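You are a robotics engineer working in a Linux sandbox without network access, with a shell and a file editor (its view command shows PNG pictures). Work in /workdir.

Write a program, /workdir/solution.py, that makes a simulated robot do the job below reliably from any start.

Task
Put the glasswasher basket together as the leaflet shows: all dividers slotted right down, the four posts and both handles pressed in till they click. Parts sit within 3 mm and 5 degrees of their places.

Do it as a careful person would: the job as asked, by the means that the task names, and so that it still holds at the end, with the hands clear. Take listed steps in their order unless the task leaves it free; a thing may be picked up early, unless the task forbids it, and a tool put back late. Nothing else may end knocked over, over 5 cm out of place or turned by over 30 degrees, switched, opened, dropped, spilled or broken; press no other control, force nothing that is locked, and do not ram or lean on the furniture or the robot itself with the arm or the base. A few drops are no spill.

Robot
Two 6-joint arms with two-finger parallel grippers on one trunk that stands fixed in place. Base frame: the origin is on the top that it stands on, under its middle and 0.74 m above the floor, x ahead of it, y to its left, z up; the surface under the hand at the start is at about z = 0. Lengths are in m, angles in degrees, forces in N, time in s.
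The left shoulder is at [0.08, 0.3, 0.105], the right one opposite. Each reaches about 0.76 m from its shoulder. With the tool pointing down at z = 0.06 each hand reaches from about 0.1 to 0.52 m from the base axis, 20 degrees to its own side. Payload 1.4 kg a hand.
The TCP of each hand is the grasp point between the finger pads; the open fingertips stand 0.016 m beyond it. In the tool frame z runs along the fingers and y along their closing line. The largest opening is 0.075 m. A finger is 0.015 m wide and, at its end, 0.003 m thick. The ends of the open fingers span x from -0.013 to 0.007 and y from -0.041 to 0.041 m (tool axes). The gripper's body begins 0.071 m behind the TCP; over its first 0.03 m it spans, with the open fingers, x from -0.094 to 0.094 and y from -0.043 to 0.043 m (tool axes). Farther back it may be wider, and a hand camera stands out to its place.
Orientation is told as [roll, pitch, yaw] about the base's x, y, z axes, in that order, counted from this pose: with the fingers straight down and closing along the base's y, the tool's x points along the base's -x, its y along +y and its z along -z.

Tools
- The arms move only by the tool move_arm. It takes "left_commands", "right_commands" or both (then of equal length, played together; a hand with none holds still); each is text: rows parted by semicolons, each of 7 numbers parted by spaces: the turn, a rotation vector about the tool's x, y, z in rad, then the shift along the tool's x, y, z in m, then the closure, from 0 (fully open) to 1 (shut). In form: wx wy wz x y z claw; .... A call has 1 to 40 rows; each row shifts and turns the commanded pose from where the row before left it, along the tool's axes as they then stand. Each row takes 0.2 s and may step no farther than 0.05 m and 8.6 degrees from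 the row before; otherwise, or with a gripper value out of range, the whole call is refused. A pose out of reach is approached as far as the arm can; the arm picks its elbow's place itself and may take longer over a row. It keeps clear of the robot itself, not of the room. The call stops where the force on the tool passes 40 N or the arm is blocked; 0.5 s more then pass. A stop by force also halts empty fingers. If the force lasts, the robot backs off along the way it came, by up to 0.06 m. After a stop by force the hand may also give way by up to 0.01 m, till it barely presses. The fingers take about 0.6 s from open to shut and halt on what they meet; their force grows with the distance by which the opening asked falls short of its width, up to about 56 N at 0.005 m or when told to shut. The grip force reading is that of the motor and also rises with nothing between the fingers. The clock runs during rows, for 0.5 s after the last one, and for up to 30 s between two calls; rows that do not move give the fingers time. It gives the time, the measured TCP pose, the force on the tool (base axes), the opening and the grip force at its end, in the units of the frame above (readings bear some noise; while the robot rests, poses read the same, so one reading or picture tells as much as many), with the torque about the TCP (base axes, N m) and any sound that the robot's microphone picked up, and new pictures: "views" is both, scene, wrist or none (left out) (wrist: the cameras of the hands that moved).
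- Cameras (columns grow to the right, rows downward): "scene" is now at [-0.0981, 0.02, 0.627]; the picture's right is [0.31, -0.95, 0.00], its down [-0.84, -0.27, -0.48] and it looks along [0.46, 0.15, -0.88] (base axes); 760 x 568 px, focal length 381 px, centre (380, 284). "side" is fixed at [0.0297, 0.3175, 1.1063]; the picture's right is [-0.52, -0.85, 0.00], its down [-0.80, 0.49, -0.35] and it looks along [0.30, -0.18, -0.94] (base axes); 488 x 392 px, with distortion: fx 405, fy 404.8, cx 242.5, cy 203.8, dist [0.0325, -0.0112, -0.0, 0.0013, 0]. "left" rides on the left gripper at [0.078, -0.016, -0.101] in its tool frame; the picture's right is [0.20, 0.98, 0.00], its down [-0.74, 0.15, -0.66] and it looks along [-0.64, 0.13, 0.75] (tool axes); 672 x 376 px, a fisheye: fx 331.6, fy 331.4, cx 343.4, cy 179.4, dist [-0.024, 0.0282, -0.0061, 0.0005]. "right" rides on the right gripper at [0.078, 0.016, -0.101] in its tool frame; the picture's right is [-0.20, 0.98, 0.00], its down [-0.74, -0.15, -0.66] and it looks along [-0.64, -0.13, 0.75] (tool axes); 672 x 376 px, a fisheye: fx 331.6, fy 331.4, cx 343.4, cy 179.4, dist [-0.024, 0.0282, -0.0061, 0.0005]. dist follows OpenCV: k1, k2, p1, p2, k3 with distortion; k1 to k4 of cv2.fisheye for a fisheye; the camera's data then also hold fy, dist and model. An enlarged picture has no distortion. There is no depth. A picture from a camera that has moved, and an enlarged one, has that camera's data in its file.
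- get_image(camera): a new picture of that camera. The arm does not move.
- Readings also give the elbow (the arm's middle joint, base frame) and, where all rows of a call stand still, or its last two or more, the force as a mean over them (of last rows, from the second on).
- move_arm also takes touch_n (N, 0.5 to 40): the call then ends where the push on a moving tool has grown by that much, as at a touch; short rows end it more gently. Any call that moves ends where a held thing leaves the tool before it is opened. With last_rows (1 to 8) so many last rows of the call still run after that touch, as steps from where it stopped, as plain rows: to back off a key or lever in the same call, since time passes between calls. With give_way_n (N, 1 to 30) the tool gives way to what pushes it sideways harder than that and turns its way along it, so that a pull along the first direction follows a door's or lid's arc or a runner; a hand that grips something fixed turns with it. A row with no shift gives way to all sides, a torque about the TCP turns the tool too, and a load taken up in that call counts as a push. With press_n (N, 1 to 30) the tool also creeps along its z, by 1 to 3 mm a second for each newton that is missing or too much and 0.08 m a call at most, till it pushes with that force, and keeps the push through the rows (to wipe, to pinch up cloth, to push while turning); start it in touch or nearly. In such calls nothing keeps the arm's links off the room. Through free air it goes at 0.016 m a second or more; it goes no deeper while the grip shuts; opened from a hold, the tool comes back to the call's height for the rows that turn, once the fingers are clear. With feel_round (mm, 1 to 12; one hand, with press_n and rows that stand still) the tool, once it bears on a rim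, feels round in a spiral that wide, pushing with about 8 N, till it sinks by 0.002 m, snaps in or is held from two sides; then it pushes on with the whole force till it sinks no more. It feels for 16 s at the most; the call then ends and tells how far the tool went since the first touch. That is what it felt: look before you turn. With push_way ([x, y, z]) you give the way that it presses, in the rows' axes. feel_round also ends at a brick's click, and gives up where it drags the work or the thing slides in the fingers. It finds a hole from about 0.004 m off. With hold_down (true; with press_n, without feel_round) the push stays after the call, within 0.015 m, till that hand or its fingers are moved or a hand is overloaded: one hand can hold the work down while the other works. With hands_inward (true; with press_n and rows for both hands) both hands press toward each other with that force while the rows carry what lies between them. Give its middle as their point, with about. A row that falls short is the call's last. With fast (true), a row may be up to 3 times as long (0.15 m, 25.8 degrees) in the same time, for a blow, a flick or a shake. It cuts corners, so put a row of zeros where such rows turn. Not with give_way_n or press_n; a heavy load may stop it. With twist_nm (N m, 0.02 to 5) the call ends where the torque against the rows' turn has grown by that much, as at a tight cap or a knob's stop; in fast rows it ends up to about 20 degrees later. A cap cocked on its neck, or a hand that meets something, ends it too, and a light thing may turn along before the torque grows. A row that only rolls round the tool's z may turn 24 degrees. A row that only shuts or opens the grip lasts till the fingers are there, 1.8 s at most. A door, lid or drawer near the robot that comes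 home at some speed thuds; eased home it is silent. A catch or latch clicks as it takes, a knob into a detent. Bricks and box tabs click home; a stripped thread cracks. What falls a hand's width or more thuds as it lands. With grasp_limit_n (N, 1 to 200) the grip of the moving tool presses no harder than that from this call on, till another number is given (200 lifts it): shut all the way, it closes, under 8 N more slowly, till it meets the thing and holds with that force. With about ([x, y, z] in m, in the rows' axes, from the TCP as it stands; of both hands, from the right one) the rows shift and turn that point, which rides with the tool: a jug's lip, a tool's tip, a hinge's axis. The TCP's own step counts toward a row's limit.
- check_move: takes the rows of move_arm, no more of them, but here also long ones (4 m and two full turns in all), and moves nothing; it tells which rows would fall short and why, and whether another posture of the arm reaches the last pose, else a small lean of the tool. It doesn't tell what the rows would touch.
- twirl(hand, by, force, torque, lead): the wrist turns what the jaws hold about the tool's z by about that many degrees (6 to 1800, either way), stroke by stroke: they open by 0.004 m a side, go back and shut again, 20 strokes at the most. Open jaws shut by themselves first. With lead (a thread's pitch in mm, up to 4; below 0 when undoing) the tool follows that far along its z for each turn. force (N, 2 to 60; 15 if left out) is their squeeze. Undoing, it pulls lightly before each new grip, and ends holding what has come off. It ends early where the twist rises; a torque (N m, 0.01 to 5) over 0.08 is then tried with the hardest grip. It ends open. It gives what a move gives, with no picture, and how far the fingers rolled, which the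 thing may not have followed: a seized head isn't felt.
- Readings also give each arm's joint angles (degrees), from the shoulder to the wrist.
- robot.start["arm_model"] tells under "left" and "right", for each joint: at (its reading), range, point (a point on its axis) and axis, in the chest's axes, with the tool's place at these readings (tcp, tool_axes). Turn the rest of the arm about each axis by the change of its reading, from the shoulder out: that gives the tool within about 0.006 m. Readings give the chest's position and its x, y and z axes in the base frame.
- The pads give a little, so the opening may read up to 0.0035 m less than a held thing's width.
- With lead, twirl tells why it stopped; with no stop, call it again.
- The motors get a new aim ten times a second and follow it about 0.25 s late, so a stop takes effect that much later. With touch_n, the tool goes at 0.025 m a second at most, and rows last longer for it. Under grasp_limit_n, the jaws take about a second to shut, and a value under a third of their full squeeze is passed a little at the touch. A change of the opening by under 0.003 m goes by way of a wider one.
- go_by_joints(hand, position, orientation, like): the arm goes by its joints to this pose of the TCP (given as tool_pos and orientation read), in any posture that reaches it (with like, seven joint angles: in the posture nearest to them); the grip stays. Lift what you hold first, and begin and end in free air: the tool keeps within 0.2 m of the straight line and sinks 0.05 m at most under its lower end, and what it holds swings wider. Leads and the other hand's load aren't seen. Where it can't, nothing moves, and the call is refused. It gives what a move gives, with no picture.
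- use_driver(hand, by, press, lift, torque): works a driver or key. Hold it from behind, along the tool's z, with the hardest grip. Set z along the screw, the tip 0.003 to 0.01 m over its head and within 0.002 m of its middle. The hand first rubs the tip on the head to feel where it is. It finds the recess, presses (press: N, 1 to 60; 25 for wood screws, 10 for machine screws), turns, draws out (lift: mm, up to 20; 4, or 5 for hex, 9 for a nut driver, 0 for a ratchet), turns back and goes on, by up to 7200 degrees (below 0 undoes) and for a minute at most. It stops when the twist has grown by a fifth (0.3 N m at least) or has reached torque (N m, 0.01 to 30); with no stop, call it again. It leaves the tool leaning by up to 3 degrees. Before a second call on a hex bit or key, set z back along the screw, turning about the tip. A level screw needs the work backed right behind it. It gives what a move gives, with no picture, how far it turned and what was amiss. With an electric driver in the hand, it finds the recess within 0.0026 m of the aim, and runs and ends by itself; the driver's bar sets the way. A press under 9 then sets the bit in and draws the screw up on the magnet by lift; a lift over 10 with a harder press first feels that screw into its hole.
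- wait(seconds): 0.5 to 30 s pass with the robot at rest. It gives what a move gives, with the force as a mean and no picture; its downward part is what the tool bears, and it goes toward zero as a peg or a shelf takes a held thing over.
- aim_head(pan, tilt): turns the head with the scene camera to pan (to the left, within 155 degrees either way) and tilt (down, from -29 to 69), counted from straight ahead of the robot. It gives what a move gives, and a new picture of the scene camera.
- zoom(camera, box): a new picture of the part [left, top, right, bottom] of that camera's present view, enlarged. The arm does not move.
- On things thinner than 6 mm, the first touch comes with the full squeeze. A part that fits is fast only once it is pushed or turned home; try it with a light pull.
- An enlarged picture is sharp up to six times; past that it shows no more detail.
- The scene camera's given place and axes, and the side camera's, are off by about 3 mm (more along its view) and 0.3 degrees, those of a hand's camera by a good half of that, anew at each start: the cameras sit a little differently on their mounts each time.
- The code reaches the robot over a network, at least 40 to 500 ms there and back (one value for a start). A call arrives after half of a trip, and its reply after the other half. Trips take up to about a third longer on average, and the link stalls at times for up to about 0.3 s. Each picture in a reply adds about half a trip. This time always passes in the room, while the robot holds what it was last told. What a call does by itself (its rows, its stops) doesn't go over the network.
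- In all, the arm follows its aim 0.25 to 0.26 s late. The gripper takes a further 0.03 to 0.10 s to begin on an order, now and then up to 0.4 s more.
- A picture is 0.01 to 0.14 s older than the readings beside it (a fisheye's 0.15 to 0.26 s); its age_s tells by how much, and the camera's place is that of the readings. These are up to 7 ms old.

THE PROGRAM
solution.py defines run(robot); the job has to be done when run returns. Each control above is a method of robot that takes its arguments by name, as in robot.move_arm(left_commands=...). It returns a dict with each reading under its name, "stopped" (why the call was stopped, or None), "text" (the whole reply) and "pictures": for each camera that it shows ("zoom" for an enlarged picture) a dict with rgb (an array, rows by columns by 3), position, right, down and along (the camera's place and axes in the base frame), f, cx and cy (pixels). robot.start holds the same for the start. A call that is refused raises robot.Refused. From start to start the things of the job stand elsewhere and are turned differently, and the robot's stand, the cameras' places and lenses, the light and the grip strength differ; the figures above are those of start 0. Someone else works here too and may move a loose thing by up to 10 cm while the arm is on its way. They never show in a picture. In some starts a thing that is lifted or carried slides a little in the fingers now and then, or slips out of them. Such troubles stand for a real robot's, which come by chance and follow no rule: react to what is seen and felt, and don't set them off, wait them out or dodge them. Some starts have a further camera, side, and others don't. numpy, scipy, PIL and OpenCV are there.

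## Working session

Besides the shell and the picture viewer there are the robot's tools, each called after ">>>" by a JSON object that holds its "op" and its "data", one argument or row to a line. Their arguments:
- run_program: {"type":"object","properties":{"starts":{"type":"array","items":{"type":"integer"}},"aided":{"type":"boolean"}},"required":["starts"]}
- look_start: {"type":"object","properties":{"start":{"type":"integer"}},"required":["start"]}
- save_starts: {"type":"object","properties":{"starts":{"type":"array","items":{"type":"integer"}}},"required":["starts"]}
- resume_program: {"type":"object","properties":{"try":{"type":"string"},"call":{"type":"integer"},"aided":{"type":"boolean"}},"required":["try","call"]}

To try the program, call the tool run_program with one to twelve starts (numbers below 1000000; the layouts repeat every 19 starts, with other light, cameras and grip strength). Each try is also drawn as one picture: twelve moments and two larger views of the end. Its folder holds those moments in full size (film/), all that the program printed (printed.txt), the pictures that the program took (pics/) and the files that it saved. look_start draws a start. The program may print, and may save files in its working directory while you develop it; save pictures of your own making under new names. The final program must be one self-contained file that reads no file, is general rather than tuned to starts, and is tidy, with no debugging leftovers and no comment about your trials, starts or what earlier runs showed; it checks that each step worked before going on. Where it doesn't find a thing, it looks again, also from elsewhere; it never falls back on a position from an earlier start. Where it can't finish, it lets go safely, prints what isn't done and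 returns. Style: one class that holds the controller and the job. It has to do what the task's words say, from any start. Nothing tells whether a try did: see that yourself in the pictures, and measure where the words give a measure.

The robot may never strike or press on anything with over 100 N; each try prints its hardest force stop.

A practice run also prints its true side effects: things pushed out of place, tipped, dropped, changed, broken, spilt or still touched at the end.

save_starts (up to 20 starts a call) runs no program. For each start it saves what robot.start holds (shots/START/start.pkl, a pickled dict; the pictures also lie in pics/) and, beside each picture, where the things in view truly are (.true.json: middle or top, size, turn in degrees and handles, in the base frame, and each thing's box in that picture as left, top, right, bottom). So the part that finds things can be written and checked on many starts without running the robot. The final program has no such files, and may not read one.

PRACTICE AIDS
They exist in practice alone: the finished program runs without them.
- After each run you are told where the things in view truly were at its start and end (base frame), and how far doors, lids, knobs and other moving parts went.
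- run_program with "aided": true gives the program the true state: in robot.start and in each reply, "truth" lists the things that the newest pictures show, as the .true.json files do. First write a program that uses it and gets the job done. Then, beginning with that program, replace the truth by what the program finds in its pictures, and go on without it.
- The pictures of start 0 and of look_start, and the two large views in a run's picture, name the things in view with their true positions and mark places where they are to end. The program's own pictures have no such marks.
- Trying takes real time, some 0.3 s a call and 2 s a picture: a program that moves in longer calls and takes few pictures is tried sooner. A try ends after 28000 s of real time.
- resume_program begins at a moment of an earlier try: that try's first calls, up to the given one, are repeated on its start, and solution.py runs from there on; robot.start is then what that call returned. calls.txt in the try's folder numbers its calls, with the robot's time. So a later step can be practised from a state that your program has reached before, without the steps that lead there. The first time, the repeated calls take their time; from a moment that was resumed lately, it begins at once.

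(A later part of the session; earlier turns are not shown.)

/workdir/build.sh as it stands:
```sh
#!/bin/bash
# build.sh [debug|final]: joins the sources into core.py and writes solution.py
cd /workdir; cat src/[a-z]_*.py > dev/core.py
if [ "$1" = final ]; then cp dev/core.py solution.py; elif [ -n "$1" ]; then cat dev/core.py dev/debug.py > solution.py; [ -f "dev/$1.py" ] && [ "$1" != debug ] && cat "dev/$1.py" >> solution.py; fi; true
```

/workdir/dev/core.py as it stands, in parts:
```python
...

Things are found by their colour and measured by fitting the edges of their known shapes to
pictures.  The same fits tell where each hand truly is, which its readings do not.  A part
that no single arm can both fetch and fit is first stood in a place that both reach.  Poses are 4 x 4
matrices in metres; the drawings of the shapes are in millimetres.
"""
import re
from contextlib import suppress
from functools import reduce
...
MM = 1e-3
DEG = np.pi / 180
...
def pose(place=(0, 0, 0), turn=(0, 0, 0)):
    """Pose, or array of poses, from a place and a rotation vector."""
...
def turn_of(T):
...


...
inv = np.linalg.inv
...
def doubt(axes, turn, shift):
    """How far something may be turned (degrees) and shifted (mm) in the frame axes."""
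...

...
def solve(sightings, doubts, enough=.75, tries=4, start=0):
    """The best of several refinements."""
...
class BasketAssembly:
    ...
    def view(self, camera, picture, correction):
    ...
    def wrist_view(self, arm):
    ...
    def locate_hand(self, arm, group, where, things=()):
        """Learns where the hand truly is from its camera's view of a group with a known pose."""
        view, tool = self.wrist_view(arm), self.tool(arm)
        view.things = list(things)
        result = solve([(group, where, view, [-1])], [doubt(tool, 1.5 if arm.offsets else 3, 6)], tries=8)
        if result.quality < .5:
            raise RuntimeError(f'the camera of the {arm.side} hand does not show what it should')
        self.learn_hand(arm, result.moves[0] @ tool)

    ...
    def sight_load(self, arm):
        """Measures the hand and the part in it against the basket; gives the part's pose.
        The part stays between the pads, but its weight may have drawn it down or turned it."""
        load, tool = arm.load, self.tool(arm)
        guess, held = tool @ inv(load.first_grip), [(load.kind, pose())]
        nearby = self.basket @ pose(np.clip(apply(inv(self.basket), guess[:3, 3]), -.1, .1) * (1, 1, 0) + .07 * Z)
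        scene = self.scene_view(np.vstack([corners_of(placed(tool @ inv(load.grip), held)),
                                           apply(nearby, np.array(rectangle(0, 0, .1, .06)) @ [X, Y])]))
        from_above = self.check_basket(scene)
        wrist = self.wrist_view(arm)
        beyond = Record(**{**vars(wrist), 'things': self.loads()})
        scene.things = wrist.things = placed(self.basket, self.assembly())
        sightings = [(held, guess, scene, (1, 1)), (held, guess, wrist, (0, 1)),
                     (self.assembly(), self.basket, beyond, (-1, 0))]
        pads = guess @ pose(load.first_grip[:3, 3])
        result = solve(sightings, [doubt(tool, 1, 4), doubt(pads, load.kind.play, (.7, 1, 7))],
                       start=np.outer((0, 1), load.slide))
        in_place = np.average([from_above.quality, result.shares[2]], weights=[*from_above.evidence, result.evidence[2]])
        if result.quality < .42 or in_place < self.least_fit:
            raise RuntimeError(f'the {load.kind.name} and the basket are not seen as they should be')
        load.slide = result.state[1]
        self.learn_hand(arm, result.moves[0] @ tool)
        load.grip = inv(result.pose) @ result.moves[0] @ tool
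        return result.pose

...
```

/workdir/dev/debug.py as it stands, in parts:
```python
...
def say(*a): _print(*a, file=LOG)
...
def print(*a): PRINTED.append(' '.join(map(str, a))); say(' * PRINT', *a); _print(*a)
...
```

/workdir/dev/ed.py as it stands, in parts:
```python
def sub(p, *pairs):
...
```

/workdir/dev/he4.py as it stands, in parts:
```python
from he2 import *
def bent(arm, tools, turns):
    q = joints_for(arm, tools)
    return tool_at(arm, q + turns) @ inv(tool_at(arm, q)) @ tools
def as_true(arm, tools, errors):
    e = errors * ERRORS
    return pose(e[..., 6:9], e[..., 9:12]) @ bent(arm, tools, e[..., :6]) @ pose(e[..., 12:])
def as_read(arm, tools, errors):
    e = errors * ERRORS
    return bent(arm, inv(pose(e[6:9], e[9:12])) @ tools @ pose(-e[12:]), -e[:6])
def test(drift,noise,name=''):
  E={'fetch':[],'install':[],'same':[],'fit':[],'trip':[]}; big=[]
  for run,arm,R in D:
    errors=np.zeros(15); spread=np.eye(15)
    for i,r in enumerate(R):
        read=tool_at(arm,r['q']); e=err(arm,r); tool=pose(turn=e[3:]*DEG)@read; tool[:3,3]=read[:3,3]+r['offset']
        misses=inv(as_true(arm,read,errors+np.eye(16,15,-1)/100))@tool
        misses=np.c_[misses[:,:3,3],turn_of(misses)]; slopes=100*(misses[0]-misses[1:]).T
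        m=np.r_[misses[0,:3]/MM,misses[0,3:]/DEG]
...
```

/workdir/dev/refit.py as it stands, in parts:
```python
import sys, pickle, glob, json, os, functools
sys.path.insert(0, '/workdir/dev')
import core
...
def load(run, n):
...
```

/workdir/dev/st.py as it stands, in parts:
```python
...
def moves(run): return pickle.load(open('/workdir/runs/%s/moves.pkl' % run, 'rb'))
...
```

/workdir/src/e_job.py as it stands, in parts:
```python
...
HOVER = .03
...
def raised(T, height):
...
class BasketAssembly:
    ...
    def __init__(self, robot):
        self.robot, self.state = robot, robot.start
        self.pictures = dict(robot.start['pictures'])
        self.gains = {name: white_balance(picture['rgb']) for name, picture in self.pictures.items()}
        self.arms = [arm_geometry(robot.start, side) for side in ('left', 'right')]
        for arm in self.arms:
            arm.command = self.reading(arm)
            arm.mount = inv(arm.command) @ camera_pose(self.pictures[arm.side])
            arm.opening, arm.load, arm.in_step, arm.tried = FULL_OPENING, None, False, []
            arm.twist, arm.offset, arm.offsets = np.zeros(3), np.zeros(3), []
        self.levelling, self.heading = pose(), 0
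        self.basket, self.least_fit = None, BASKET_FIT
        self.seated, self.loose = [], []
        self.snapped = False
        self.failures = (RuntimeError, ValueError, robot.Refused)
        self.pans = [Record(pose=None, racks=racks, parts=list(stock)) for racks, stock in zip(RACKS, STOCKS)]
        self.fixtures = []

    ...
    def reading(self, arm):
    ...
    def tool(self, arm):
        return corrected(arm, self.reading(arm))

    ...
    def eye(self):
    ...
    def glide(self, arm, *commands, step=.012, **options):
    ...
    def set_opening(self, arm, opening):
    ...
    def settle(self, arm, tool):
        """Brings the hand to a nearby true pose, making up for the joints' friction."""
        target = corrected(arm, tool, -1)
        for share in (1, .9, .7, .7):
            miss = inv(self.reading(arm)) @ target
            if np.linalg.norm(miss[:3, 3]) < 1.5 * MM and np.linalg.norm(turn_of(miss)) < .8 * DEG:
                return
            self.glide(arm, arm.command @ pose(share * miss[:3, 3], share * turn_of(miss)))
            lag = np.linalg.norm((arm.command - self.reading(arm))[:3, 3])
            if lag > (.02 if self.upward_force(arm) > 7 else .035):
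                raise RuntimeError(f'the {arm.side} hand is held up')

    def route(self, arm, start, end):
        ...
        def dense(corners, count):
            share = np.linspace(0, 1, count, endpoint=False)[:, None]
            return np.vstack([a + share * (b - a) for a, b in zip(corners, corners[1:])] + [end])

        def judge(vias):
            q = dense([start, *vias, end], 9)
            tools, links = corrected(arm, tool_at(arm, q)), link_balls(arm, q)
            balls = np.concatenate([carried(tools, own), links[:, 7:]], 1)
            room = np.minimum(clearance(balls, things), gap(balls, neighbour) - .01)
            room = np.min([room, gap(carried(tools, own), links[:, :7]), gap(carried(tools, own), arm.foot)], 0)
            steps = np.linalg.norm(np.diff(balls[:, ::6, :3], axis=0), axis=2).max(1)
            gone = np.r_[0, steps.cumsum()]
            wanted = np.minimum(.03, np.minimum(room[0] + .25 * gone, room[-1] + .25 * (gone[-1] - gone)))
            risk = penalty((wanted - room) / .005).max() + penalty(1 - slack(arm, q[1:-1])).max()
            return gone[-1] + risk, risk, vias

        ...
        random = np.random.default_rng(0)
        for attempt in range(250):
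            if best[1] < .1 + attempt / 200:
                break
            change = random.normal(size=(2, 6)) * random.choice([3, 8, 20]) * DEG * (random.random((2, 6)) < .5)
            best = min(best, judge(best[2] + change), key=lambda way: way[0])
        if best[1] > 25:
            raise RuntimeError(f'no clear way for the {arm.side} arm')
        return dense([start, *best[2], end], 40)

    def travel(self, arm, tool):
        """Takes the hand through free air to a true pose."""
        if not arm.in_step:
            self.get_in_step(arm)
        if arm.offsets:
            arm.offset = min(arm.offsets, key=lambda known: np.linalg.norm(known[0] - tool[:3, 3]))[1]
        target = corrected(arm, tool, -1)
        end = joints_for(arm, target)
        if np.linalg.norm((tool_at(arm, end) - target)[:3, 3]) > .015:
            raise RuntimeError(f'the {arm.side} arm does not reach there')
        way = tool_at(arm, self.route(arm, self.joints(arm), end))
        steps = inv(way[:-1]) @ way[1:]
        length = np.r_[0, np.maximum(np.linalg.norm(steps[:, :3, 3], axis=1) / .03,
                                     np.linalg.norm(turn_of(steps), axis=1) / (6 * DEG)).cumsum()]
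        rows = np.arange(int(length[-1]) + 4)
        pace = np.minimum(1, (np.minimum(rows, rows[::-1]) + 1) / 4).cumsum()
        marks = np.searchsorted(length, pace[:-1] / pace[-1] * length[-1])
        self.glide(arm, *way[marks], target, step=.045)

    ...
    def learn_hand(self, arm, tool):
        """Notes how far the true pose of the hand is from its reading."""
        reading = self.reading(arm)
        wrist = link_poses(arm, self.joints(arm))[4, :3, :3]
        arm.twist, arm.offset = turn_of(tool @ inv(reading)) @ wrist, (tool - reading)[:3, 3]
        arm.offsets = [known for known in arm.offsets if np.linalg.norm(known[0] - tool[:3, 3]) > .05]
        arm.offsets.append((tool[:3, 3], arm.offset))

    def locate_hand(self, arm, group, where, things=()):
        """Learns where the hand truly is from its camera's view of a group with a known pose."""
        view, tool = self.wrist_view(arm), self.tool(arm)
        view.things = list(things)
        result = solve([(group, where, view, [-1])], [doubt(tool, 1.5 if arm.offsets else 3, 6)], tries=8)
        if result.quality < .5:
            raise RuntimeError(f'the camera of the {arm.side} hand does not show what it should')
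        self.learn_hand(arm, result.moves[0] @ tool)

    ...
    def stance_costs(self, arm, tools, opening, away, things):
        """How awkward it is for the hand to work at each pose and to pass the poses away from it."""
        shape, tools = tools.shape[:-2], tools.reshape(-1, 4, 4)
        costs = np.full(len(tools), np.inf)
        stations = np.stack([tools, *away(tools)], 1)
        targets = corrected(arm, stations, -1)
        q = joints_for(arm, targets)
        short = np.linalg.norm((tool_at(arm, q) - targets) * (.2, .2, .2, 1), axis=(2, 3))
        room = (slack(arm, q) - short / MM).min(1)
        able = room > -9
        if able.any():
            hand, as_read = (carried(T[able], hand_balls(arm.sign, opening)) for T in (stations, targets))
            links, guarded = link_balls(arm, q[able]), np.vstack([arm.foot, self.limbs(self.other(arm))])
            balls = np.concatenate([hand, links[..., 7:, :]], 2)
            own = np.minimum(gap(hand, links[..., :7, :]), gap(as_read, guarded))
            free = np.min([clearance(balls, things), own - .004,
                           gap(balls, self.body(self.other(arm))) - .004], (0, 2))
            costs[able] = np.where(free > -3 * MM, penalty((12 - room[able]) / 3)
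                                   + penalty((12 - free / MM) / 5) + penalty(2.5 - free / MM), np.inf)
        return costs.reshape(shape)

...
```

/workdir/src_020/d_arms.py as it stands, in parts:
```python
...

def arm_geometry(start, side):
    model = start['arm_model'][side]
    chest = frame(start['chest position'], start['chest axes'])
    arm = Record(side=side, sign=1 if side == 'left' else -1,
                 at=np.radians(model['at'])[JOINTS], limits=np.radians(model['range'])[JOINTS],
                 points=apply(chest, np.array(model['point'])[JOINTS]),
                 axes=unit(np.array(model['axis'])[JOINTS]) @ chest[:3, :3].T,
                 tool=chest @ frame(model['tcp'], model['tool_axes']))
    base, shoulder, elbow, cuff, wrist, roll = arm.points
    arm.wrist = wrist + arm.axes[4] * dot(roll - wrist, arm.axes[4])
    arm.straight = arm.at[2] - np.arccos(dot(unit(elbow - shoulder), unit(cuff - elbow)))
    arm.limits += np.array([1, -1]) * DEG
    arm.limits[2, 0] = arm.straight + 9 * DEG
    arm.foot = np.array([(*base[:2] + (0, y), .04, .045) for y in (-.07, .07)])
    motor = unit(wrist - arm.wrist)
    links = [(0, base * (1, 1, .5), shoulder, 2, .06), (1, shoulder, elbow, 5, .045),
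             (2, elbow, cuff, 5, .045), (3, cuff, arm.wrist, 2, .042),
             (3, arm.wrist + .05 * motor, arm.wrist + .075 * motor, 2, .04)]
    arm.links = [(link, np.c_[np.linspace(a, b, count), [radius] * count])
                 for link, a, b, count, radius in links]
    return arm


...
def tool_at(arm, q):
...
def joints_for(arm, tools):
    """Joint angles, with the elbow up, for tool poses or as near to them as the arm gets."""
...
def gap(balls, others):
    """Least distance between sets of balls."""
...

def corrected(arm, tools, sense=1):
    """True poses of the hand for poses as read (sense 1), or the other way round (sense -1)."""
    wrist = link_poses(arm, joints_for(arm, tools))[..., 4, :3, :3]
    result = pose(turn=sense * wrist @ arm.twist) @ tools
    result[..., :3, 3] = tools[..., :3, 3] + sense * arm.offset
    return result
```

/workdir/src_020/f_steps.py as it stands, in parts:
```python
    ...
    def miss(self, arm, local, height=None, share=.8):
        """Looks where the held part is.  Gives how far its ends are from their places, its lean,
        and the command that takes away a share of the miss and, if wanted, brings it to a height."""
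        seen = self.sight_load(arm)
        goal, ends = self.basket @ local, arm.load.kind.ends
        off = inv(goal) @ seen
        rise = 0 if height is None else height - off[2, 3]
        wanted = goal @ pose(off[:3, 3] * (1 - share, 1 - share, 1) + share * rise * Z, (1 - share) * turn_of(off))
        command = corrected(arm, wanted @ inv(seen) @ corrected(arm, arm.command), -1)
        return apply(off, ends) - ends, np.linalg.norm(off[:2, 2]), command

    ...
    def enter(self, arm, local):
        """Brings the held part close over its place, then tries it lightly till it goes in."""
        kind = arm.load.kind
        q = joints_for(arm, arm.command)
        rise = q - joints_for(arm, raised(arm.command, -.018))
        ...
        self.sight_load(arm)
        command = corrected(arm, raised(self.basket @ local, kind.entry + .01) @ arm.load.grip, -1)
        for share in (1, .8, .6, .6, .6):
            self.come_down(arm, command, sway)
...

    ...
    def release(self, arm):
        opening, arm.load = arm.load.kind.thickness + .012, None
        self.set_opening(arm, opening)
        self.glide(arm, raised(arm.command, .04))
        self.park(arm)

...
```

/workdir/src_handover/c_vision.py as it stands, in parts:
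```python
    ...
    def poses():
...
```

```bash
cd /workdir && cp -r src src_021 && cat > /tmp/e1.py <<'EOF'
import sys
sys.path.insert(0,'/workdir/dev'); from ed import sub
s=open('src/d_arms.py').read()
i=s.index('def corrected(')
s=s[:i]+'''def bent(arm, tools, turns):
    """Where the hand gets from these poses if the joints turn a little farther."""
    q = joints_for(arm, tools)
    return tool_at(arm, q + turns) @ inv(tool_at(arm, q)) @ tools


def as_true(arm, tools, change=0):
    """True poses of the hand for poses as read."""
    e = (arm.errors + change) * ERRORS
    return pose(e[..., 6:9], e[..., 9:12]) @ bent(arm, tools, e[..., :6]) @ pose(e[..., 12:])


def as_read(arm, tools):
    """What the robot reads when the hand is truly at these poses."""
    e = arm.errors * ERRORS
    return bent(arm, inv(pose(e[6:9], e[9:12])) @ tools @ pose(-e[12:]), -e[:6])
'''
s=s.replace('''

def arm_geometry(''','''
# The usual sizes of what parts a hand's true pose from its reading: the zeros of the joints, the
# shift and the turn of the whole arm, and the shift of the gripper.  An arm's errors count in these.
ERRORS = np.r_[np.array([.3, .5, 1.1, 2.1, 1.5, 1.8]) * DEG, [6 * MM] * 3, [.6 * DEG] * 3, [1.5 * MM] * 3]
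DRIFT = .015  # the variance that they gain from one sighting to the next


def arm_geometry(''',1)
open('src/d_arms.py','w').write(s)
sub('src/e_job.py',
"            arm.twist, arm.offset, arm.offsets = np.zeros(3), np.zeros(3), []\n",
"            arm.errors, arm.spread = np.zeros(15), np.eye(15)\n",
"return corrected(arm, self.reading(arm))","return as_true(arm, self.reading(arm))",
"""        target = corrected(arm, tool, -1)
        for share""","""        target = as_read(arm, tool)
        for share""",
"            share = np.linspace(0, 1, count, endpoint=False)[:, None]\n",
"            share = np.sin(np.linspace(0, np.pi / 2, count, endpoint=False)[:, None]) ** 2\n",
"q = dense([start, *vias, end], 9)","q = dense([start, *vias, end], 14)",
"tools, links = corrected(arm, tool_at(arm, q))","tools, links = as_true(arm, tool_at(arm, q))",
"return dense([start, *best[2], end], 40)","return dense([start, *best[2], end], 60)",
"""        if arm.offsets:
            arm.offset = min(arm.offsets, key=lambda known: np.linalg.norm(known[0] - tool[:3, 3]))[1]
        target = corrected(arm, tool, -1)
""","""        target = as_read(arm, tool)
""",
('        """Notes how far the true pose of the hand is from its reading."""','    def locate_hand('),
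'''        """Brings the arm's errors in line with this true pose of the hand, as a Kalman filter does."""
        misses = inv(as_true(arm, self.reading(arm), np.eye(16, 15, -1) / 100)) @ tool
        misses = np.c_[misses[:, :3, 3], turn_of(misses)]
        slopes = 100 * (misses[0] - misses[1:]).T
        spread = arm.spread + DRIFT * np.eye(15)
        gain = spread @ slopes.T @ inv(slopes @ spread @ slopes.T)
        arm.errors, arm.spread = arm.errors + gain @ misses[0], spread - gain @ slopes @ spread

''',
"1.5 if arm.offsets else 3","1.5 if arm.errors.any() else 3",
"targets = corrected(arm, stations, -1)","targets = as_read(arm, stations)",
"hand, as_read = (carried","hand, believed = (carried",
"gap(as_read, guarded)","gap(believed, guarded)",
)
sub('src/f_steps.py',
"command = corrected(arm, wanted @ inv(seen) @ corrected(arm, arm.command), -1)",
"command = as_read(arm, wanted @ inv(seen) @ as_true(arm, arm.command))",
"command = corrected(arm, raised(self.basket @ local, kind.entry + .01) @ arm.load.grip, -1)",
"command = as_read(arm, raised(self.basket @ local, kind.entry + .01) @ arm.load.grip)",
"""        opening, arm.load = arm.load.kind.thickness + .012, None
        self.set_opening(arm, opening)
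        self.glide(arm, raised(arm.command, .04))
""","""        kind, arm.load = arm.load.kind, None
        self.set_opening(arm, kind.thickness + .012)
        self.glide(arm, raised(arm.command, kind.entry + HOVER))
""")
EOF
cat dev/ed.py; python3 /tmp/e1.py; diff -r src_021 src; grep -n "corrected\|twist\|\.offset" src/*.py dev/debug.py dev/t2.py dev/t3.py dev/exp[456].py dev/refit.py dev/margins.py dev/slides.py dev/st.py
```

```text
def sub(p, *pairs):
    p='/workdir/'+p; s=open(p).read()
    for a,b in zip(pairs[::2],pairs[1::2]):
        if isinstance(a,tuple):
            i=s.index(a[0]); j=s.index(a[1],i+1) if a[1] else len(s); s=s[:i]+b+s[j:]
        else:
            assert a in s,(p,a); s=s.replace(a,b)
    open(p,'w').write(s)
diff -r src_021/d_arms.py src/d_arms.py
9a10,14
> # The usual sizes of what parts a hand's true pose from its reading: the zeros of the joints, the
> # shift and the turn of the whole arm, and the shift of the gripper.  An arm's errors count in these.
> ERRORS = np.r_[np.array([.3, .5, 1.1, 2.1, 1.5, 1.8]) * DEG, [6 * MM] * 3, [.6 * DEG] * 3, [1.5 * MM] * 3]
> DRIFT = .015  # the variance that they gain from one sighting to the next
> 
140,145c145,160
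< def corrected(arm, tools, sense=1):
<     """True poses of the hand for poses as read (sense 1), or the other way round (sense -1)."""
<     wrist = link_poses(arm, joints_for(arm, tools))[..., 4, :3, :3]
<     result = pose(turn=sense * wrist @ arm.twist) @ tools
<     result[..., :3, 3] = tools[..., :3, 3] + sense * arm.offset
<     return result
---
> def bent(arm, tools, turns):
>     """Where the hand gets from these poses if the joints turn a little farther."""
>     q = joints_for(arm, tools)
>     return tool_at(arm, q + turns) @ inv(tool_at(arm, q)) @ tools
> 
> 
> def as_true(arm, tools, change=0):
>     """True poses of the hand for poses as read."""
>     e = (arm.errors + change) * ERRORS
>     return pose(e[..., 6:9], e[..., 9:12]) @ bent(arm, tools, e[..., :6]) @ pose(e[..., 12:])
> 
> 
> def as_read(arm, tools):
>     """What the robot reads when the hand is truly at these poses."""
>     e = arm.errors * ERRORS
>     return bent(arm, inv(pose(e[6:9], e[9:12])) @ tools @ pose(-e[12:]), -e[:6])
diff -r src_021/e_job.py src/e_job.py
48c48
<             arm.twist, arm.offset, arm.offsets = np.zeros(3), np.zeros(3), []
---
>             arm.errors, arm.spread = np.zeros(15), np.eye(15)
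76c76
<         return corrected(arm, self.reading(arm))
---
>         return as_true(arm, self.reading(arm))
155c155
<         target = corrected(arm, tool, -1)
---
>         target = as_read(arm, tool)
173c173
<             share = np.linspace(0, 1, count, endpoint=False)[:, None]
---
>             share = np.sin(np.linspace(0, np.pi / 2, count, endpoint=False)[:, None]) ** 2
177,178c177,178
<             q = dense([start, *vias, end], 9)
<             tools, links = corrected(arm, tool_at(arm, q)), link_balls(arm, q)
---
>             q = dense([start, *vias, end], 14)
>             tools, links = as_true(arm, tool_at(arm, q)), link_balls(arm, q)
207c207
<         return dense([start, *best[2], end], 40)
---
>         return dense([start, *best[2], end], 60)
213,215c213
<         if arm.offsets:
<             arm.offset = min(arm.offsets, key=lambda known: np.linalg.norm(known[0] - tool[:3, 3]))[1]
<         target = corrected(arm, tool, -1)
---
>         target = as_read(arm, tool)
275,280c273,279
<         """Notes how far the true pose of the hand is from its reading."""
<         reading = self.reading(arm)
<         wrist = link_poses(arm, self.joints(arm))[4, :3, :3]
<         arm.twist, arm.offset = turn_of(tool @ inv(reading)) @ wrist, (tool - reading)[:3, 3]
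<         arm.offsets = [known for known in arm.offsets if np.linalg.norm(known[0] - tool[:3, 3]) > .05]
<         arm.offsets.append((tool[:3, 3], arm.offset))
---
>         """Brings the arm's errors in line with this true pose of the hand, as a Kalman filter does."""
>         misses = inv(as_true(arm, self.reading(arm), np.eye(16, 15, -1) / 100)) @ tool
>         misses = np.c_[misses[:, :3, 3], turn_of(misses)]
>         slopes = 100 * (misses[0] - misses[1:]).T
>         spread = arm.spread + DRIFT * np.eye(15)
>         gain = spread @ slopes.T @ inv(slopes @ spread @ slopes.T)
>         arm.errors, arm.spread = arm.errors + gain @ misses[0], spread - gain @ slopes @ spread
286c285
<         result = solve([(group, where, view, [-1])], [doubt(tool, 1.5 if arm.offsets else 3, 6)], tries=8)
---
>         result = solve([(group, where, view, [-1])], [doubt(tool, 1.5 if arm.errors.any() else 3, 6)], tries=8)
397c396
<         targets = corrected(arm, stations, -1)
---
>         targets = as_read(arm, stations)
403c402
<             hand, as_read = (carried(T[able], hand_balls(arm.sign, opening)) for T in (stations, targets))
---
>             hand, believed = (carried(T[able], hand_balls(arm.sign, opening)) for T in (stations, targets))
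406c405
<             own = np.minimum(gap(hand, links[..., :7, :]), gap(as_read, guarded))
---
>             own = np.minimum(gap(hand, links[..., :7, :]), gap(believed, guarded))
diff -r src_021/f_steps.py src/f_steps.py
114c114
<         command = corrected(arm, wanted @ inv(seen) @ corrected(arm, arm.command), -1)
---
>         command = as_read(arm, wanted @ inv(seen) @ as_true(arm, arm.command))
130c130
<         command = corrected(arm, raised(self.basket @ local, kind.entry + .01) @ arm.load.grip, -1)
---
>         command = as_read(arm, raised(self.basket @ local, kind.entry + .01) @ arm.load.grip)
178,180c178,180
<         opening, arm.load = arm.load.kind.thickness + .012, None
<         self.set_opening(arm, opening)
<         self.glide(arm, raised(arm.command, .04))
---
>         kind, arm.load = arm.load.kind, None
>         self.set_opening(arm, kind.thickness + .012)
>         self.glide(arm, raised(arm.command, kind.entry + HOVER))
dev/debug.py:66:        if name == 'learn_hand': say('  hand', a[0].twist / DEG, a[0].offset * 1e3)
dev/t3.py:35:    for a in job.arms: a.twist=r.normal(size=3)*1.7*DEG; a.offset=r.normal(size=3)*4*MM
```

```bash
cd /workdir && cat dev/refit.py dev/t2.py dev/exp4.py dev/exp5.py dev/exp6.py
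```

```text
import sys, pickle, glob, json, os, functools
sys.path.insert(0, '/workdir/dev')
import core
from core import *
np.set_printoptions(precision=2, suppress=True, linewidth=200)
@functools.lru_cache(None)
def picmap(run):
    calls = [l.split() for l in open('/workdir/runs/%s/calls.txt' % run)]
    pics = sorted((f for f in glob.glob('/workdir/runs/%s/pics/*.png' % run) if not os.path.basename(f).startswith('000')), key=lambda f: int(os.path.basename(f).split('_')[0]))
    ns = [int(c[0]) for c in calls if c[-1] in ('zoom', 'aim_head', 'get_image')]
    return dict(zip(ns[::-1], pics[::-1]))
SHAPES = [BASKET, LONG, CROSS, HANDLE, POST] + [k for r in RACKS for k, _ in r]
def image(run, call, gain): return cv2.GaussianBlur(cv2.imread(picmap(run)[call])[:, :, ::-1].astype(np.float32) * gain, (0, 0), .8)
def load(run, n):
    d = Record(**pickle.load(open('/workdir/runs/%s/fits/%03d.pkl' % (run, n), 'rb'))); G = lambda g: [(SHAPES[i], T) for i, T in g]
    d.doubts = [Record(**x) for x in d.doubts]
    d.sightings = [(G(g), T, Record(**{**v, 'things': G(v['things']), 'image': image(run, v['call'], v['gain'])}), n) for g, T, v, n in d.sightings]
    return d
def overlay(view, m, T, scale=1.5):
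    im = cv2.resize(np.uint8(np.clip(view.image[:, :, ::-1], 0, 255)), None, fx=scale, fy=scale, interpolation=cv2.INTER_CUBIC)
    for u, f, e in zip(project(view, apply(T, m.points))[0], m.found, m.error):
        if np.abs(u).max() < 5000:
            cv2.circle(im, tuple(int(a) for a in ((u + .5) * scale - .5) * 16), 18, (0, 255, 0) if f and abs(e) < 1 else (0, 255, 255) if f else (255, 0, 255), -1, cv2.LINE_AA, 4)
    return im
if __name__ == '__main__':
    rows = []
    for a in sys.argv[1:]:
        if '_' in a: run = a; continue
        d = load(run, int(a)); r = solve(d.sightings, d.doubts, d.enough, d.tries, d.start); print(a, r.quality, d.quality, r.shares)
        rows += [overlay(s[2], m, T, 1) for s, m, T in zip(d.sightings, r.matches, r.places)]
    rows = [cv2.copyMakeBorder(cv2.resize(x, None, fx=672 / x.shape[1], fy=672 / x.shape[1]), 0, 700, 0, 2, 0)[:520] for x in rows]
    k = min(3, len(rows)); rows += [0 * rows[0]] * (-len(rows) % k)
    cv2.imwrite('/tmp/m.png', np.vstack([np.hstack(rows[i:i + k]) for i in range(0, len(rows), k)]))
from core import *
import pickle,time,sys,lay
np.set_printoptions(precision=3,suppress=True,linewidth=200)
def setup(s):
    st=pickle.load(open(f'/workdir/shots/{s}/start.pkl','rb'))
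    job=BasketAssembly(Record(start=st,Refused=KeyError)); d={t['name']:t for t in lay.things(s)}
    P=lambda n,a:pose([*d[n]['centre'][:2],0],(d[n]['yaw']+a)*DEG*Z)
    job.basket=P('glasswasher basket',0); job.pans[0].pose=P('basket handle pan',90); job.pans[1].pose=P('basket post pan',90)
    job.pictures['scene']=dict(position=np.array([-.088,0,.6345]))
    ahead=unit(np.cross(job.pans[0].pose[:3,3]-job.pans[1].pose[:3,3],Z)); side=np.cross(Z,ahead)
    foot=job.basket[:3,3]+ahead*(((corners_of([(BASKET,job.basket)])-job.basket[:3,3])@ahead).max()+.02)
    job.fixtures.append((Record(boxes=np.array([(.05,0,.14,.05,.21,.14)])),frame(foot,[ahead,side,Z])@pose(turn=18*DEG*Y)))
    job.state=dict(st)
    for arm in job.arms:
        T=pose(arm.points[0] * (1, 1, 0) + (.24, .02 * arm.sign, .46), -80 * DEG * Y) @ HAND_DOWN
        job.state[arm.side+'_tool_pos']=T[:3,3]; job.state[arm.side+'_orientation']=[0,-80,0]; job.state[arm.side+'_joint angles']=np.insert(joints_for(arm,T)/DEG,2,0)
    return job
def desc(g): return '(%d,%d,%d)'%(round(g[0,3]*1e3),round(g[2,3]*1e3),round(np.degrees(np.arccos(min(1,-g[2,2])))))
if __name__=='__main__':
 for s in map(int,sys.argv[1:]):
    job=setup(s); t=time.time(); print('layout',s)
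    for kind,places in STEPS:
        pan=[p for p in job.pans if any(k is kind for k,_ in p.parts)][0]; o=[]; places=list(places)
        while places:
            try:
                idx=[i for i,(k,T) in enumerate(pan.parts) if k is kind]
                p=job.plan(kind,[pan.pose@pan.parts[i][1] for i in idx],places); txt='%s%s %.1f'%(p.arm.side[0],desc(p.grip),p.cost)
                del pan.parts[idx[p.source]]
                if p.goal is not p.place:
                    job.loose=[(kind,p.place)]
                    p=job.plan(kind,[job.basket@p.place]+[pan.pose@T for k,T in pan.parts if k is kind],places,0); txt+=' R %s%s %.1f'%(p.arm.side[0],desc(p.grip),p.cost)+' AGAIN'*(p.goal is not p.place)
                    job.loose=[]
                place=p.goal
            except RuntimeError as e: txt='FAIL '+str(e); place=places[0]
            places=[q for q in places if q is not place]
            o.append(txt); job.seated.append((kind,place))
        print('  ',kind.name,' | '.join(o))
    print('  time %.1f'%(time.time()-t))


# ================================================================ fake moved things
class Fake(Debug):
    def shift(s, T):
        r = s.rng; a = r.uniform(0, 2 * np.pi); d = r.uniform(.025, .1); M = pose([d * np.cos(a), d * np.sin(a), 0], r.normal() * 6 * DEG * Z)
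        say('FAKE', M[:2, 3] * 1e3, turn_of(M)[2] / DEG); return T @ M
    def install(s, arm, places):
        n = len(s.seated)
        if n in s.b: s.b.remove(n); s.basket = s.shift(s.basket)
        super().install(arm, places)
    def find_pan(s, pan):
        super().find_pan(pan); n = len(s.seated)
        if n in s.p: s.p.remove(n); pan.pose = s.shift(pan.pose)
def run(robot):
    job = Fake(robot); job.rng = np.random.default_rng(int(abs(robot.start['left_tool_pos'][1]) * 1e4)); k = int(job.rng.integers(3))
    job.b = list(range(k, 12, 3)); job.p = [n for n in range((k + 1) % 3, 12, 3) if n]; guarded(job, job.run)

# random faults: calls cut short, looks that fail, snaps that go unheard
class Faulty(Debug):
    def __init__(s, robot):
        super().__init__(robot); s.rng = np.random.default_rng(int(robot.start['pictures']['scene']['rgb'].sum())); s.faults = 0
    def play(s, arm, commands, rest=2):
        commands = list(commands)
        if s.rng.random() < .028:
            super().play(arm, commands[:s.rng.integers(len(commands) + 1)], 1); arm.in_step = False
            raise RuntimeError('FAULT in ' + '<'.join(f.name for f in traceback.extract_stack()[::-1] if f.name not in ('f', 'play', 'glide', 'run', 'guarded', 'persist', 'advance') and 'solution' in f.filename))
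        super().play(arm, commands, rest)
    def wrist_view(s, arm):
        if s.rng.random() < .015: raise RuntimeError('FAULT in view')
        return super().wrist_view(arm)
    def press_home(s, arm, local):
        super().press_home(arm, local)
        if s.rng.random() < .2: s.snapped = False; say(' * FAULT unheard')
    def comes_up(s, arm):
        r = super().comes_up(arm); say(' * comes_up', r, s.load_in_basket(arm)[:3, 3] * 1e3); return r
def snapshot(s): pass
Faulty.snapshot = snapshot
def run(robot):
    job = Faulty(robot); guarded(job, job.run)

# slip-outs at lift-off, from up to 15 mm
class Slippy(Debug):
    def __init__(s, robot):
        super().__init__(robot); s.rng = np.random.default_rng(int(robot.start['pictures']['scene']['rgb'].sum())); s.did = 0
    def lift(s, arm):
        if s.rng.random() < .4 and s.did != len(s.seated) + 1:
            s.did = len(s.seated) + 1; load, start, h = arm.load, arm.command, s.rng.uniform(0, .02)
            s.glide(arm, raised(start, h)); z = (s.tool(arm) @ inv(load.grip) - load.plan.pose)[2, 3]
            arm.load = None; s.set_opening(arm, load.kind.thickness + .006); s.glide(arm, raised(start, .045 + .03 * (load.kind is POST)))
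            s.set_opening(arm, 0); arm.load = load; say(' * SLIP', load.kind.name, 'from %.1f mm' % (z * 1e3))
        super().lift(arm)
def run(robot):
    job = Slippy(robot); guarded(job, job.run)
```

```bash
cd /workdir && ./build.sh && cd dev && ls ../runs | grep 029 && OMP_NUM_THREADS=1 python3 - <<'EOF'
from refit import *
import time
run='029_start7614'
for n in (110,114,118,122):
    try: d=load(run,n)
    except Exception as e: print(n,e); continue
    if len(d.sightings)!=3: print(n,'not a load sighting'); continue
    for turn,shift,tries in ((1,4,4),(1.5,6,4),(2,8,8),(2.5,10,8),(3,12,8)):
        t=time.time()
        ds=[doubt(d.doubts[0].axes,turn,shift),d.doubts[1]]
        r=solve(d.sightings,ds,d.enough,tries,d.start)
        print(n,turn,shift,'q %.2f'%r.quality,r.shares,*[np.round(np.r_[x[:3]/DEG,x[3:]/MM],1) for x in r.state],'%.1fs'%(time.time()-t))
EOF
```

```text
029_start7600
029_start7601
029_start7604
029_start7606
029_start7608
029_start7610
029_start7612
029_start7613
029_start7614
029_start7616
029_start7617
029_start7618
110 1 4 q 0.43 [0.   0.69 0.19] [  0.4  -0.4   4.4 -10.2   4.1  -2.7] [ 0.  -0.3  0.4  1.4  0.1  2.3] 0.6s
110 1.5 6 q 0.81 [0.   0.7  0.93] [-0.7 -0.7  9.7 -5.4 -1.8  7.8] [ 0.1 -0.4  0.4  1.  -0.1  2.3] 0.4s
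110 2 8 q 0.81 [0.   0.7  0.93] [-0.7 -0.7  9.7 -5.4 -1.8  7.9] [ 0.1 -0.4  0.4  1.  -0.1  2.3] 0.4s
110 2.5 10 q 0.81 [0.   0.7  0.93] [-0.7 -0.7  9.7 -5.4 -1.8  7.9] [ 0.1 -0.4  0.4  1.  -0.1  2.3] 0.4s
110 3 12 q 0.81 [0.   0.7  0.93] [-0.7 -0.7  9.7 -5.4 -1.8  7.9] [ 0.1 -0.4  0.4  1.  -0.1  2.3] 0.4s
114 1 4 q 0.43 [0.   0.77 0.1 ] [ 1.1 -0.2 -0.4  2.6  5.1  3.4] [-0.1 -0.1  0.2  1.   0.   2.1] 0.6s
114 1.5 6 q 0.82 [0.   0.77 0.89] [-0.7 -0.7  9.5 -6.9  0.1  9.1] [ 0.1 -0.2  0.2  0.8 -0.2  2.2] 0.4s
114 2 8 q 0.83 [0.   0.78 0.9 ] [-0.7 -0.7  9.5 -6.9  0.1  9.1] [ 0.1 -0.2  0.2  0.8 -0.2  2.2] 0.4s
114 2.5 10 q 0.83 [0.   0.78 0.89] [-0.7 -0.7  9.5 -6.9  0.1  9.1] [ 0.1 -0.2  0.2  0.8 -0.2  2.2] 0.4s
114 3 12 q 0.82 [0.   0.77 0.89] [-0.7 -0.7  9.5 -6.9  0.1  9.1] [ 0.1 -0.2  0.2  0.8 -0.2  2.2] 0.4s
118 1 4 q 0.40 [0.   0.71 0.1 ] [ 1.1 -0.9 -1.8  0.7  5.3 -2.3] [-0.  -0.3  0.1  1.1 -0.1  2.3] 0.6s
118 1.5 6 q 0.82 [0.   0.74 0.92] [-0.9 -0.6  9.5 -7.2 -0.1  9.4] [ 0.1 -0.4  0.1  0.8 -0.2  2.3] 0.4s
118 2 8 q 0.82 [0.   0.73 0.93] [-0.9 -0.6  9.5 -7.2 -0.2  9.4] [ 0.  -0.4  0.1  0.9 -0.2  2.3] 0.3s
118 2.5 10 q 0.82 [0.   0.74 0.92] [-0.9 -0.6  9.5 -7.2 -0.2  9.4] [ 0.  -0.4  0.1  0.8 -0.2  2.3] 0.3s
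118 3 12 q 0.82 [0.   0.74 0.92] [-0.9 -0.6  9.5 -7.2 -0.2  9.4] [ 0.1 -0.4  0.1  0.8 -0.2  2.3] 0.3s
122 1 4 q 0.39 [0.   0.72 0.1 ] [ 1.1 -0.9 -1.8  1.1  4.5 -2.9] [-0.1 -0.1  0.   1.   0.2  2.2] 0.6s
122 1.5 6 q 0.82 [0.   0.74 0.92] [-0.7 -0.7  9.5 -6.6  0.1  8.8] [ 0.2 -0.1  0.   1.  -0.1  2.2] 0.4s
122 2 8 q 0.83 [0.   0.75 0.92] [-0.7 -0.7  9.5 -6.6  0.1  8.8] [ 0.2 -0.2  0.1  1.  -0.1  2.2] 0.4s
122 2.5 10 q 0.83 [0.   0.75 0.92] [-0.7 -0.7  9.5 -6.6  0.1  8.8] [ 0.2 -0.1  0.1  1.  -0.1  2.2] 0.4s
122 3 12 q 0.83 [0.   0.75 0.92] [-0.7 -0.7  9.5 -6.6  0.1  8.8] [ 0.2 -0.1  0.1  1.  -0.1  2.2] 0.4s
```

```bash
cd /workdir/dev && cat > wide.py <<'EOF'
from refit import *
from multiprocessing import Pool
def one(run):
    out=[]; n=0
    for f in sorted(glob.glob('/workdir/runs/%s/fits/[0-9]*.pkl'%run)):
        d=pickle.load(open(f,'rb'))
        if len(d['sightings'])!=3: continue
        n+=1
        if d['quality']>=.68: continue
        k=int(os.path.basename(f)[:-4])
        try: d=load(run,k)
        except Exception as e: continue
        a=solve(d.sightings,d.doubts,d.enough,d.tries,d.start)
        b=solve(d.sightings,[doubt(d.doubts[0].axes,2.5,10),d.doubts[1]],d.enough,d.tries,d.start)
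        out.append((run,k,d.sightings[0][0][0][0].name,a.quality,b.quality,a.shares,b.shares,np.r_[a.state[0,:3]/DEG,a.state[0,3:]/MM],np.r_[b.state[0,:3]/DEG,b.state[0,3:]/MM],np.linalg.norm((a.pose-b.pose)[:3,3])/MM))
    return n,out
if __name__=='__main__':
    runs=[os.path.basename(r) for p in sys.argv[1:] for r in sorted(glob.glob('/workdir/runs/%s_*'%p))]
    R=Pool(2).map(one,runs,1); O=[o for n,out in R for o in out]
    print(sum(n for n,_ in R),'sightings',len(O),'under .68')
    print('gain quantiles',np.percentile([o[4]-o[3] for o in O],[0,10,50,90,95,100]),'apart',np.percentile([o[-1] for o in O],[50,90,95,100]))
    for o in O:
        if o[4]-o[3]>.05 or o[-1]>3: print(o[0],o[1],o[2][:5],'%.2f %.2f'%o[3:5],*o[5:7],*[np.round(x,1) for x in o[7:9]],'%.1f'%o[9])
EOF
OMP_NUM_THREADS=1 timeout 550 python3 wide.py 028 029
```

```text
1340 sightings 24 under .68
gain quantiles [-0.01 -0.01  0.    0.42  0.43  0.44] apart [ 0.11 12.57 14.12 14.95]
029_start7614 110 handl 0.43 0.81 [0.   0.69 0.19] [0.   0.7  0.93] [  0.4  -0.4   4.4 -10.2   4.1  -2.7] [-0.7 -0.7  9.7 -5.4 -1.8  7.9] 11.4
029_start7614 114 handl 0.43 0.83 [0.   0.77 0.1 ] [0.   0.78 0.89] [ 1.1 -0.2 -0.4  2.6  5.1  3.4] [-0.7 -0.7  9.5 -6.9  0.1  9.1] 12.4
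029_start7614 118 handl 0.40 0.82 [0.   0.71 0.1 ] [0.   0.74 0.92] [ 1.1 -0.9 -1.8  0.7  5.3 -2.3] [-0.9 -0.6  9.5 -7.2 -0.2  9.4] 14.4
029_start7614 122 handl 0.39 0.83 [0.   0.72 0.1 ] [0.   0.75 0.92] [ 1.1 -0.9 -1.8  1.1  4.5 -2.9] [-0.7 -0.7  9.5 -6.6  0.1  8.8] 15.0
029_start7614 126 handl 0.45 0.82 [0.   0.72 0.19] [0.   0.73 0.92] [  1.3  -0.7   4.5 -10.4   8.    0.9] [-0.8 -0.7  9.5 -6.9  0.1  9.5] 9.3
029_start7614 130 handl 0.41 0.82 [0.   0.71 0.11] [0.   0.73 0.92] [ 1.1 -0.1 -0.7  2.5  5.5  3. ] [-0.9 -0.7  9.5 -6.8  0.1  9.4] 12.6
029_start7614 134 handl 0.37 0.79 [0.   0.65 0.1 ] [0.  0.7 0.9] [ 1.   0.1 -0.5  2.5  5.2  3.5] [-0.8 -0.7  9.5 -6.7  0.1  9.2] 11.9
029_start7614 138 handl 0.37 0.81 [0.   0.67 0.08] [0.   0.73 0.9 ] [ 1.1  0.2 -0.6  1.4  4.9  3.5] [-0.8 -0.7  9.5 -6.7 -0.2  9.4] 11.3
```

```bash
cd /workdir && cat > /tmp/e2.py <<'EOF'
import sys
sys.path.insert(0,'/workdir/dev'); from ed import sub
sub('src/e_job.py',
('        result = solve(sightings, [doubt(tool, 1, 4)','        if result.quality < .42'),
'''        play, start = doubt(pads, load.kind.play, (.7, 1, 7)), np.outer((0, 1), load.slide)
        result = solve(sightings, [doubt(tool, 1, 4), play], start=start)
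        if result.quality < .7:
            wider = solve(sightings, [doubt(tool, 2.5, 10), play], tries=8, start=start)
            result = wider if wider.quality > result.quality + .05 else result
        in_place = np.average([from_above.quality, result.shares[2]],
                              weights=[*from_above.evidence, result.evidence[2]])
''',
('        view, tool = self.wrist_view(arm), self.tool(arm)\n        view.things = list(things)','        if result.quality < .5:\n            raise RuntimeError(f\'the camera of'),
'''        view, tool = self.wrist_view(arm), self.tool(arm)
        view.things = list(things)
        result = solve([(group, where, view, [-1])], [doubt(tool, 1.5 if arm.errors.any() else 3, 6)], tries=8)
''')
sub('src/a_geometry.py',
('Things are found by','"""\nimport re'),
'''Things are found by their colour and measured by fitting the edges of their known shapes to
pictures.  The same fits tell where each hand truly is, which its readings do not.  A part that
no single arm can both fetch and fit is first stood in a place that both reach.  Poses are
4 x 4 matrices in metres; the drawings of the shapes are in millimetres.
''')
sub('dev/debug.py',
"        if name == 'learn_hand': say('  hand', a[0].twist / DEG, a[0].offset * 1e3)\n",
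"        if name == 'learn_hand': R = s.reading(a[0]); say('  hand', turn_of(a[1] @ inv(R)) / DEG, (a[1] - R)[:3, 3] * 1e3, 'e', np.round(a[0].errors, 1))\n")
sub('dev/t3.py',"a.twist=r.normal(size=3)*1.7*DEG; a.offset=r.normal(size=3)*4*MM","a.errors=r.normal(size=15)*np.r_[[1]*6,[.7]*9]")
EOF
python3 /tmp/e2.py && ./build.sh && awk 'length>120{print FILENAME": "FNR}' src/*.py; python3 -m pyflakes dev/core.py 2>&1 | head; cd dev && OMP_NUM_THREADS=1 timeout 570 python3 t3.py same 0 19
```

```text
python3.13: No module named pyflakes
failed 0 of 19
```

```bash
cd /workdir/dev && cat > wide2.py <<'EOF'
from refit import *
from multiprocessing import Pool
def one(run):
    out=[]; n=0
    for f in sorted(glob.glob('/workdir/runs/%s/fits/[0-9]*.pkl'%run)):
        d=pickle.load(open(f,'rb'))
        if len(d['sightings'])!=1 or d['sightings'][0][3][0]!=-1: continue
        n+=1
        if d['quality']>=.7: continue
        k=int(os.path.basename(f)[:-4])
        try: d=load(run,k)
        except Exception as e: continue
        a=solve(d.sightings,d.doubts,d.enough,d.tries,d.start)
        b=solve(d.sightings,[doubt(d.doubts[0].axes,3.5,10)],d.enough,d.tries,d.start)
        out.append((run,k,d.sightings[0][0][0][0].name,a.quality,b.quality,np.r_[a.state[0,:3]/DEG,a.state[0,3:]/MM],np.r_[b.state[0,:3]/DEG,b.state[0,3:]/MM],np.linalg.norm((a.moves[0]@d.doubts[0].axes-b.moves[0]@d.doubts[0].axes)[:3,3])/MM))
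    return n,out
if __name__=='__main__':
    runs=[os.path.basename(r) for p in sys.argv[1:] for r in sorted(glob.glob('/workdir/runs/%s_*'%p))]
    R=Pool(2).map(one,runs,1); O=[o for n,out in R for o in out]
    print(sum(n for n,_ in R),'sightings',len(O),'under .7', 'lowest',sorted(round(o[3],2) for o in O)[:15])
    print('gain quantiles',np.percentile([o[4]-o[3] for o in O],[0,10,50,90,95,100]),'apart',np.percentile([o[-1] for o in O],[50,90,95,100]))
    for o in O:
        if o[4]-o[3]>.03 or o[-1]>3: print(o[0],o[1],o[2][:5],'%.2f %.2f'%o[3:5],*[np.round(x,1) for x in o[5:7]],'%.1f'%o[7])
EOF
OMP_NUM_THREADS=1 timeout 550 python3 wide2.py 025 026 027 028 029
```

```text
1478 sightings 32 under .7 lowest [np.float64(0.58), np.float64(0.6), np.float64(0.61), np.float64(0.62), np.float64(0.63), np.float64(0.64), np.float64(0.64), np.float64(0.65), np.float64(0.65), np.float64(0.65), np.float64(0.65), np.float64(0.66), np.float64(0.66), np.float64(0.66), np.float64(0.66)]
gain quantiles [-0.01 -0.01  0.    0.02  0.07  0.18] apart [ 0.03  1.37  4.61 15.38]
025_start111 6 baske 0.60 0.79 [ 0.3 -1.4  1.  12.8 15.8 -6.8] [ 0.2 -1.3  1.1 -1.  11.2 -1.6] 15.4
025_start130 6 baske 0.69 0.68 [ 0.6 -1.3  1.3  3.  15.2 -0. ] [-0.1 -1.3  1.5 10.2 14.8 -2.4] 7.6
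025_start92 6 baske 0.58 0.67 [ 1.8 -0.9  0.8  7.1 17.2 -3.4] [ 1.2 -1.1  1.1  7.9 15.1 -3.5] 2.2
028_start5754 6 baske 0.61 0.65 [ 0.3 -1.5  1.2  7.3 13.5 -3.3] [ 0.1 -1.4  1.3  8.7 13.2 -3.7] 1.4
```

```bash
cd /workdir/dev && sed -e "s/if d\['quality'\]>=.7: continue/if d['doubts'][0]['sigma'][0]<2.9*DEG: continue/" -e "s/3.5,10/3,9/" -e "s/o\[4\]-o\[3\]>.03 or o\[-1\]>3/abs(o[4]-o[3])>.03 or o[-1]>2.5/" wide2.py > wide3.py && OMP_NUM_THREADS=1 timeout 550 python3 wide3.py 024 025 026 027 028 029
```

```text
1796 sightings 124 under .7 lowest [np.float64(0.58), np.float64(0.6), np.float64(0.61), np.float64(0.63), np.float64(0.64), np.float64(0.68), np.float64(0.69), np.float64(0.7), np.float64(0.71), np.float64(0.72), np.float64(0.75), np.float64(0.75), np.float64(0.76), np.float64(0.76), np.float64(0.77)]
gain quantiles [-0.11 -0.    0.    0.    0.01  0.12] apart [ 0.    0.01  0.02 13.3 ]
025_start111 6 baske 0.60 0.73 [ 0.3 -1.4  1.  12.8 15.8 -6.8] [-0.3 -1.5  1.2 10.7 12.7 -5.4] 4.0
025_start130 6 baske 0.69 0.76 [ 0.6 -1.3  1.3  3.  15.2 -0. ] [ 0.6 -1.1  1.4 -1.8 13.7  1.7] 5.4
028_start5716 5 baske 0.86 0.89 [ 1.1  2.  -1.   2.5  4.2 -2.3] [ 1.1  2.  -1.   2.5  4.2 -2.2] 0.0
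028_start5754 6 baske 0.61 0.55 [ 0.3 -1.5  1.2  7.3 13.5 -3.3] [ 0.8 -1.1  1.1  9.8 16.7 -4.8] 4.3
029_start7616 6 baske 0.71 0.60 [ 0.6 -1.4  1.2 -3.5  5.9 -0. ] [ 0.6 -1.2  1.2  8.4  9.9 -4.6] 13.3
```

```bash
cd /workdir/dev && OMP_NUM_THREADS=1 timeout 570 python3 t3.py 16 0 16; cd .. && ./build.sh debug
```

```text
failed 0 of 16
```

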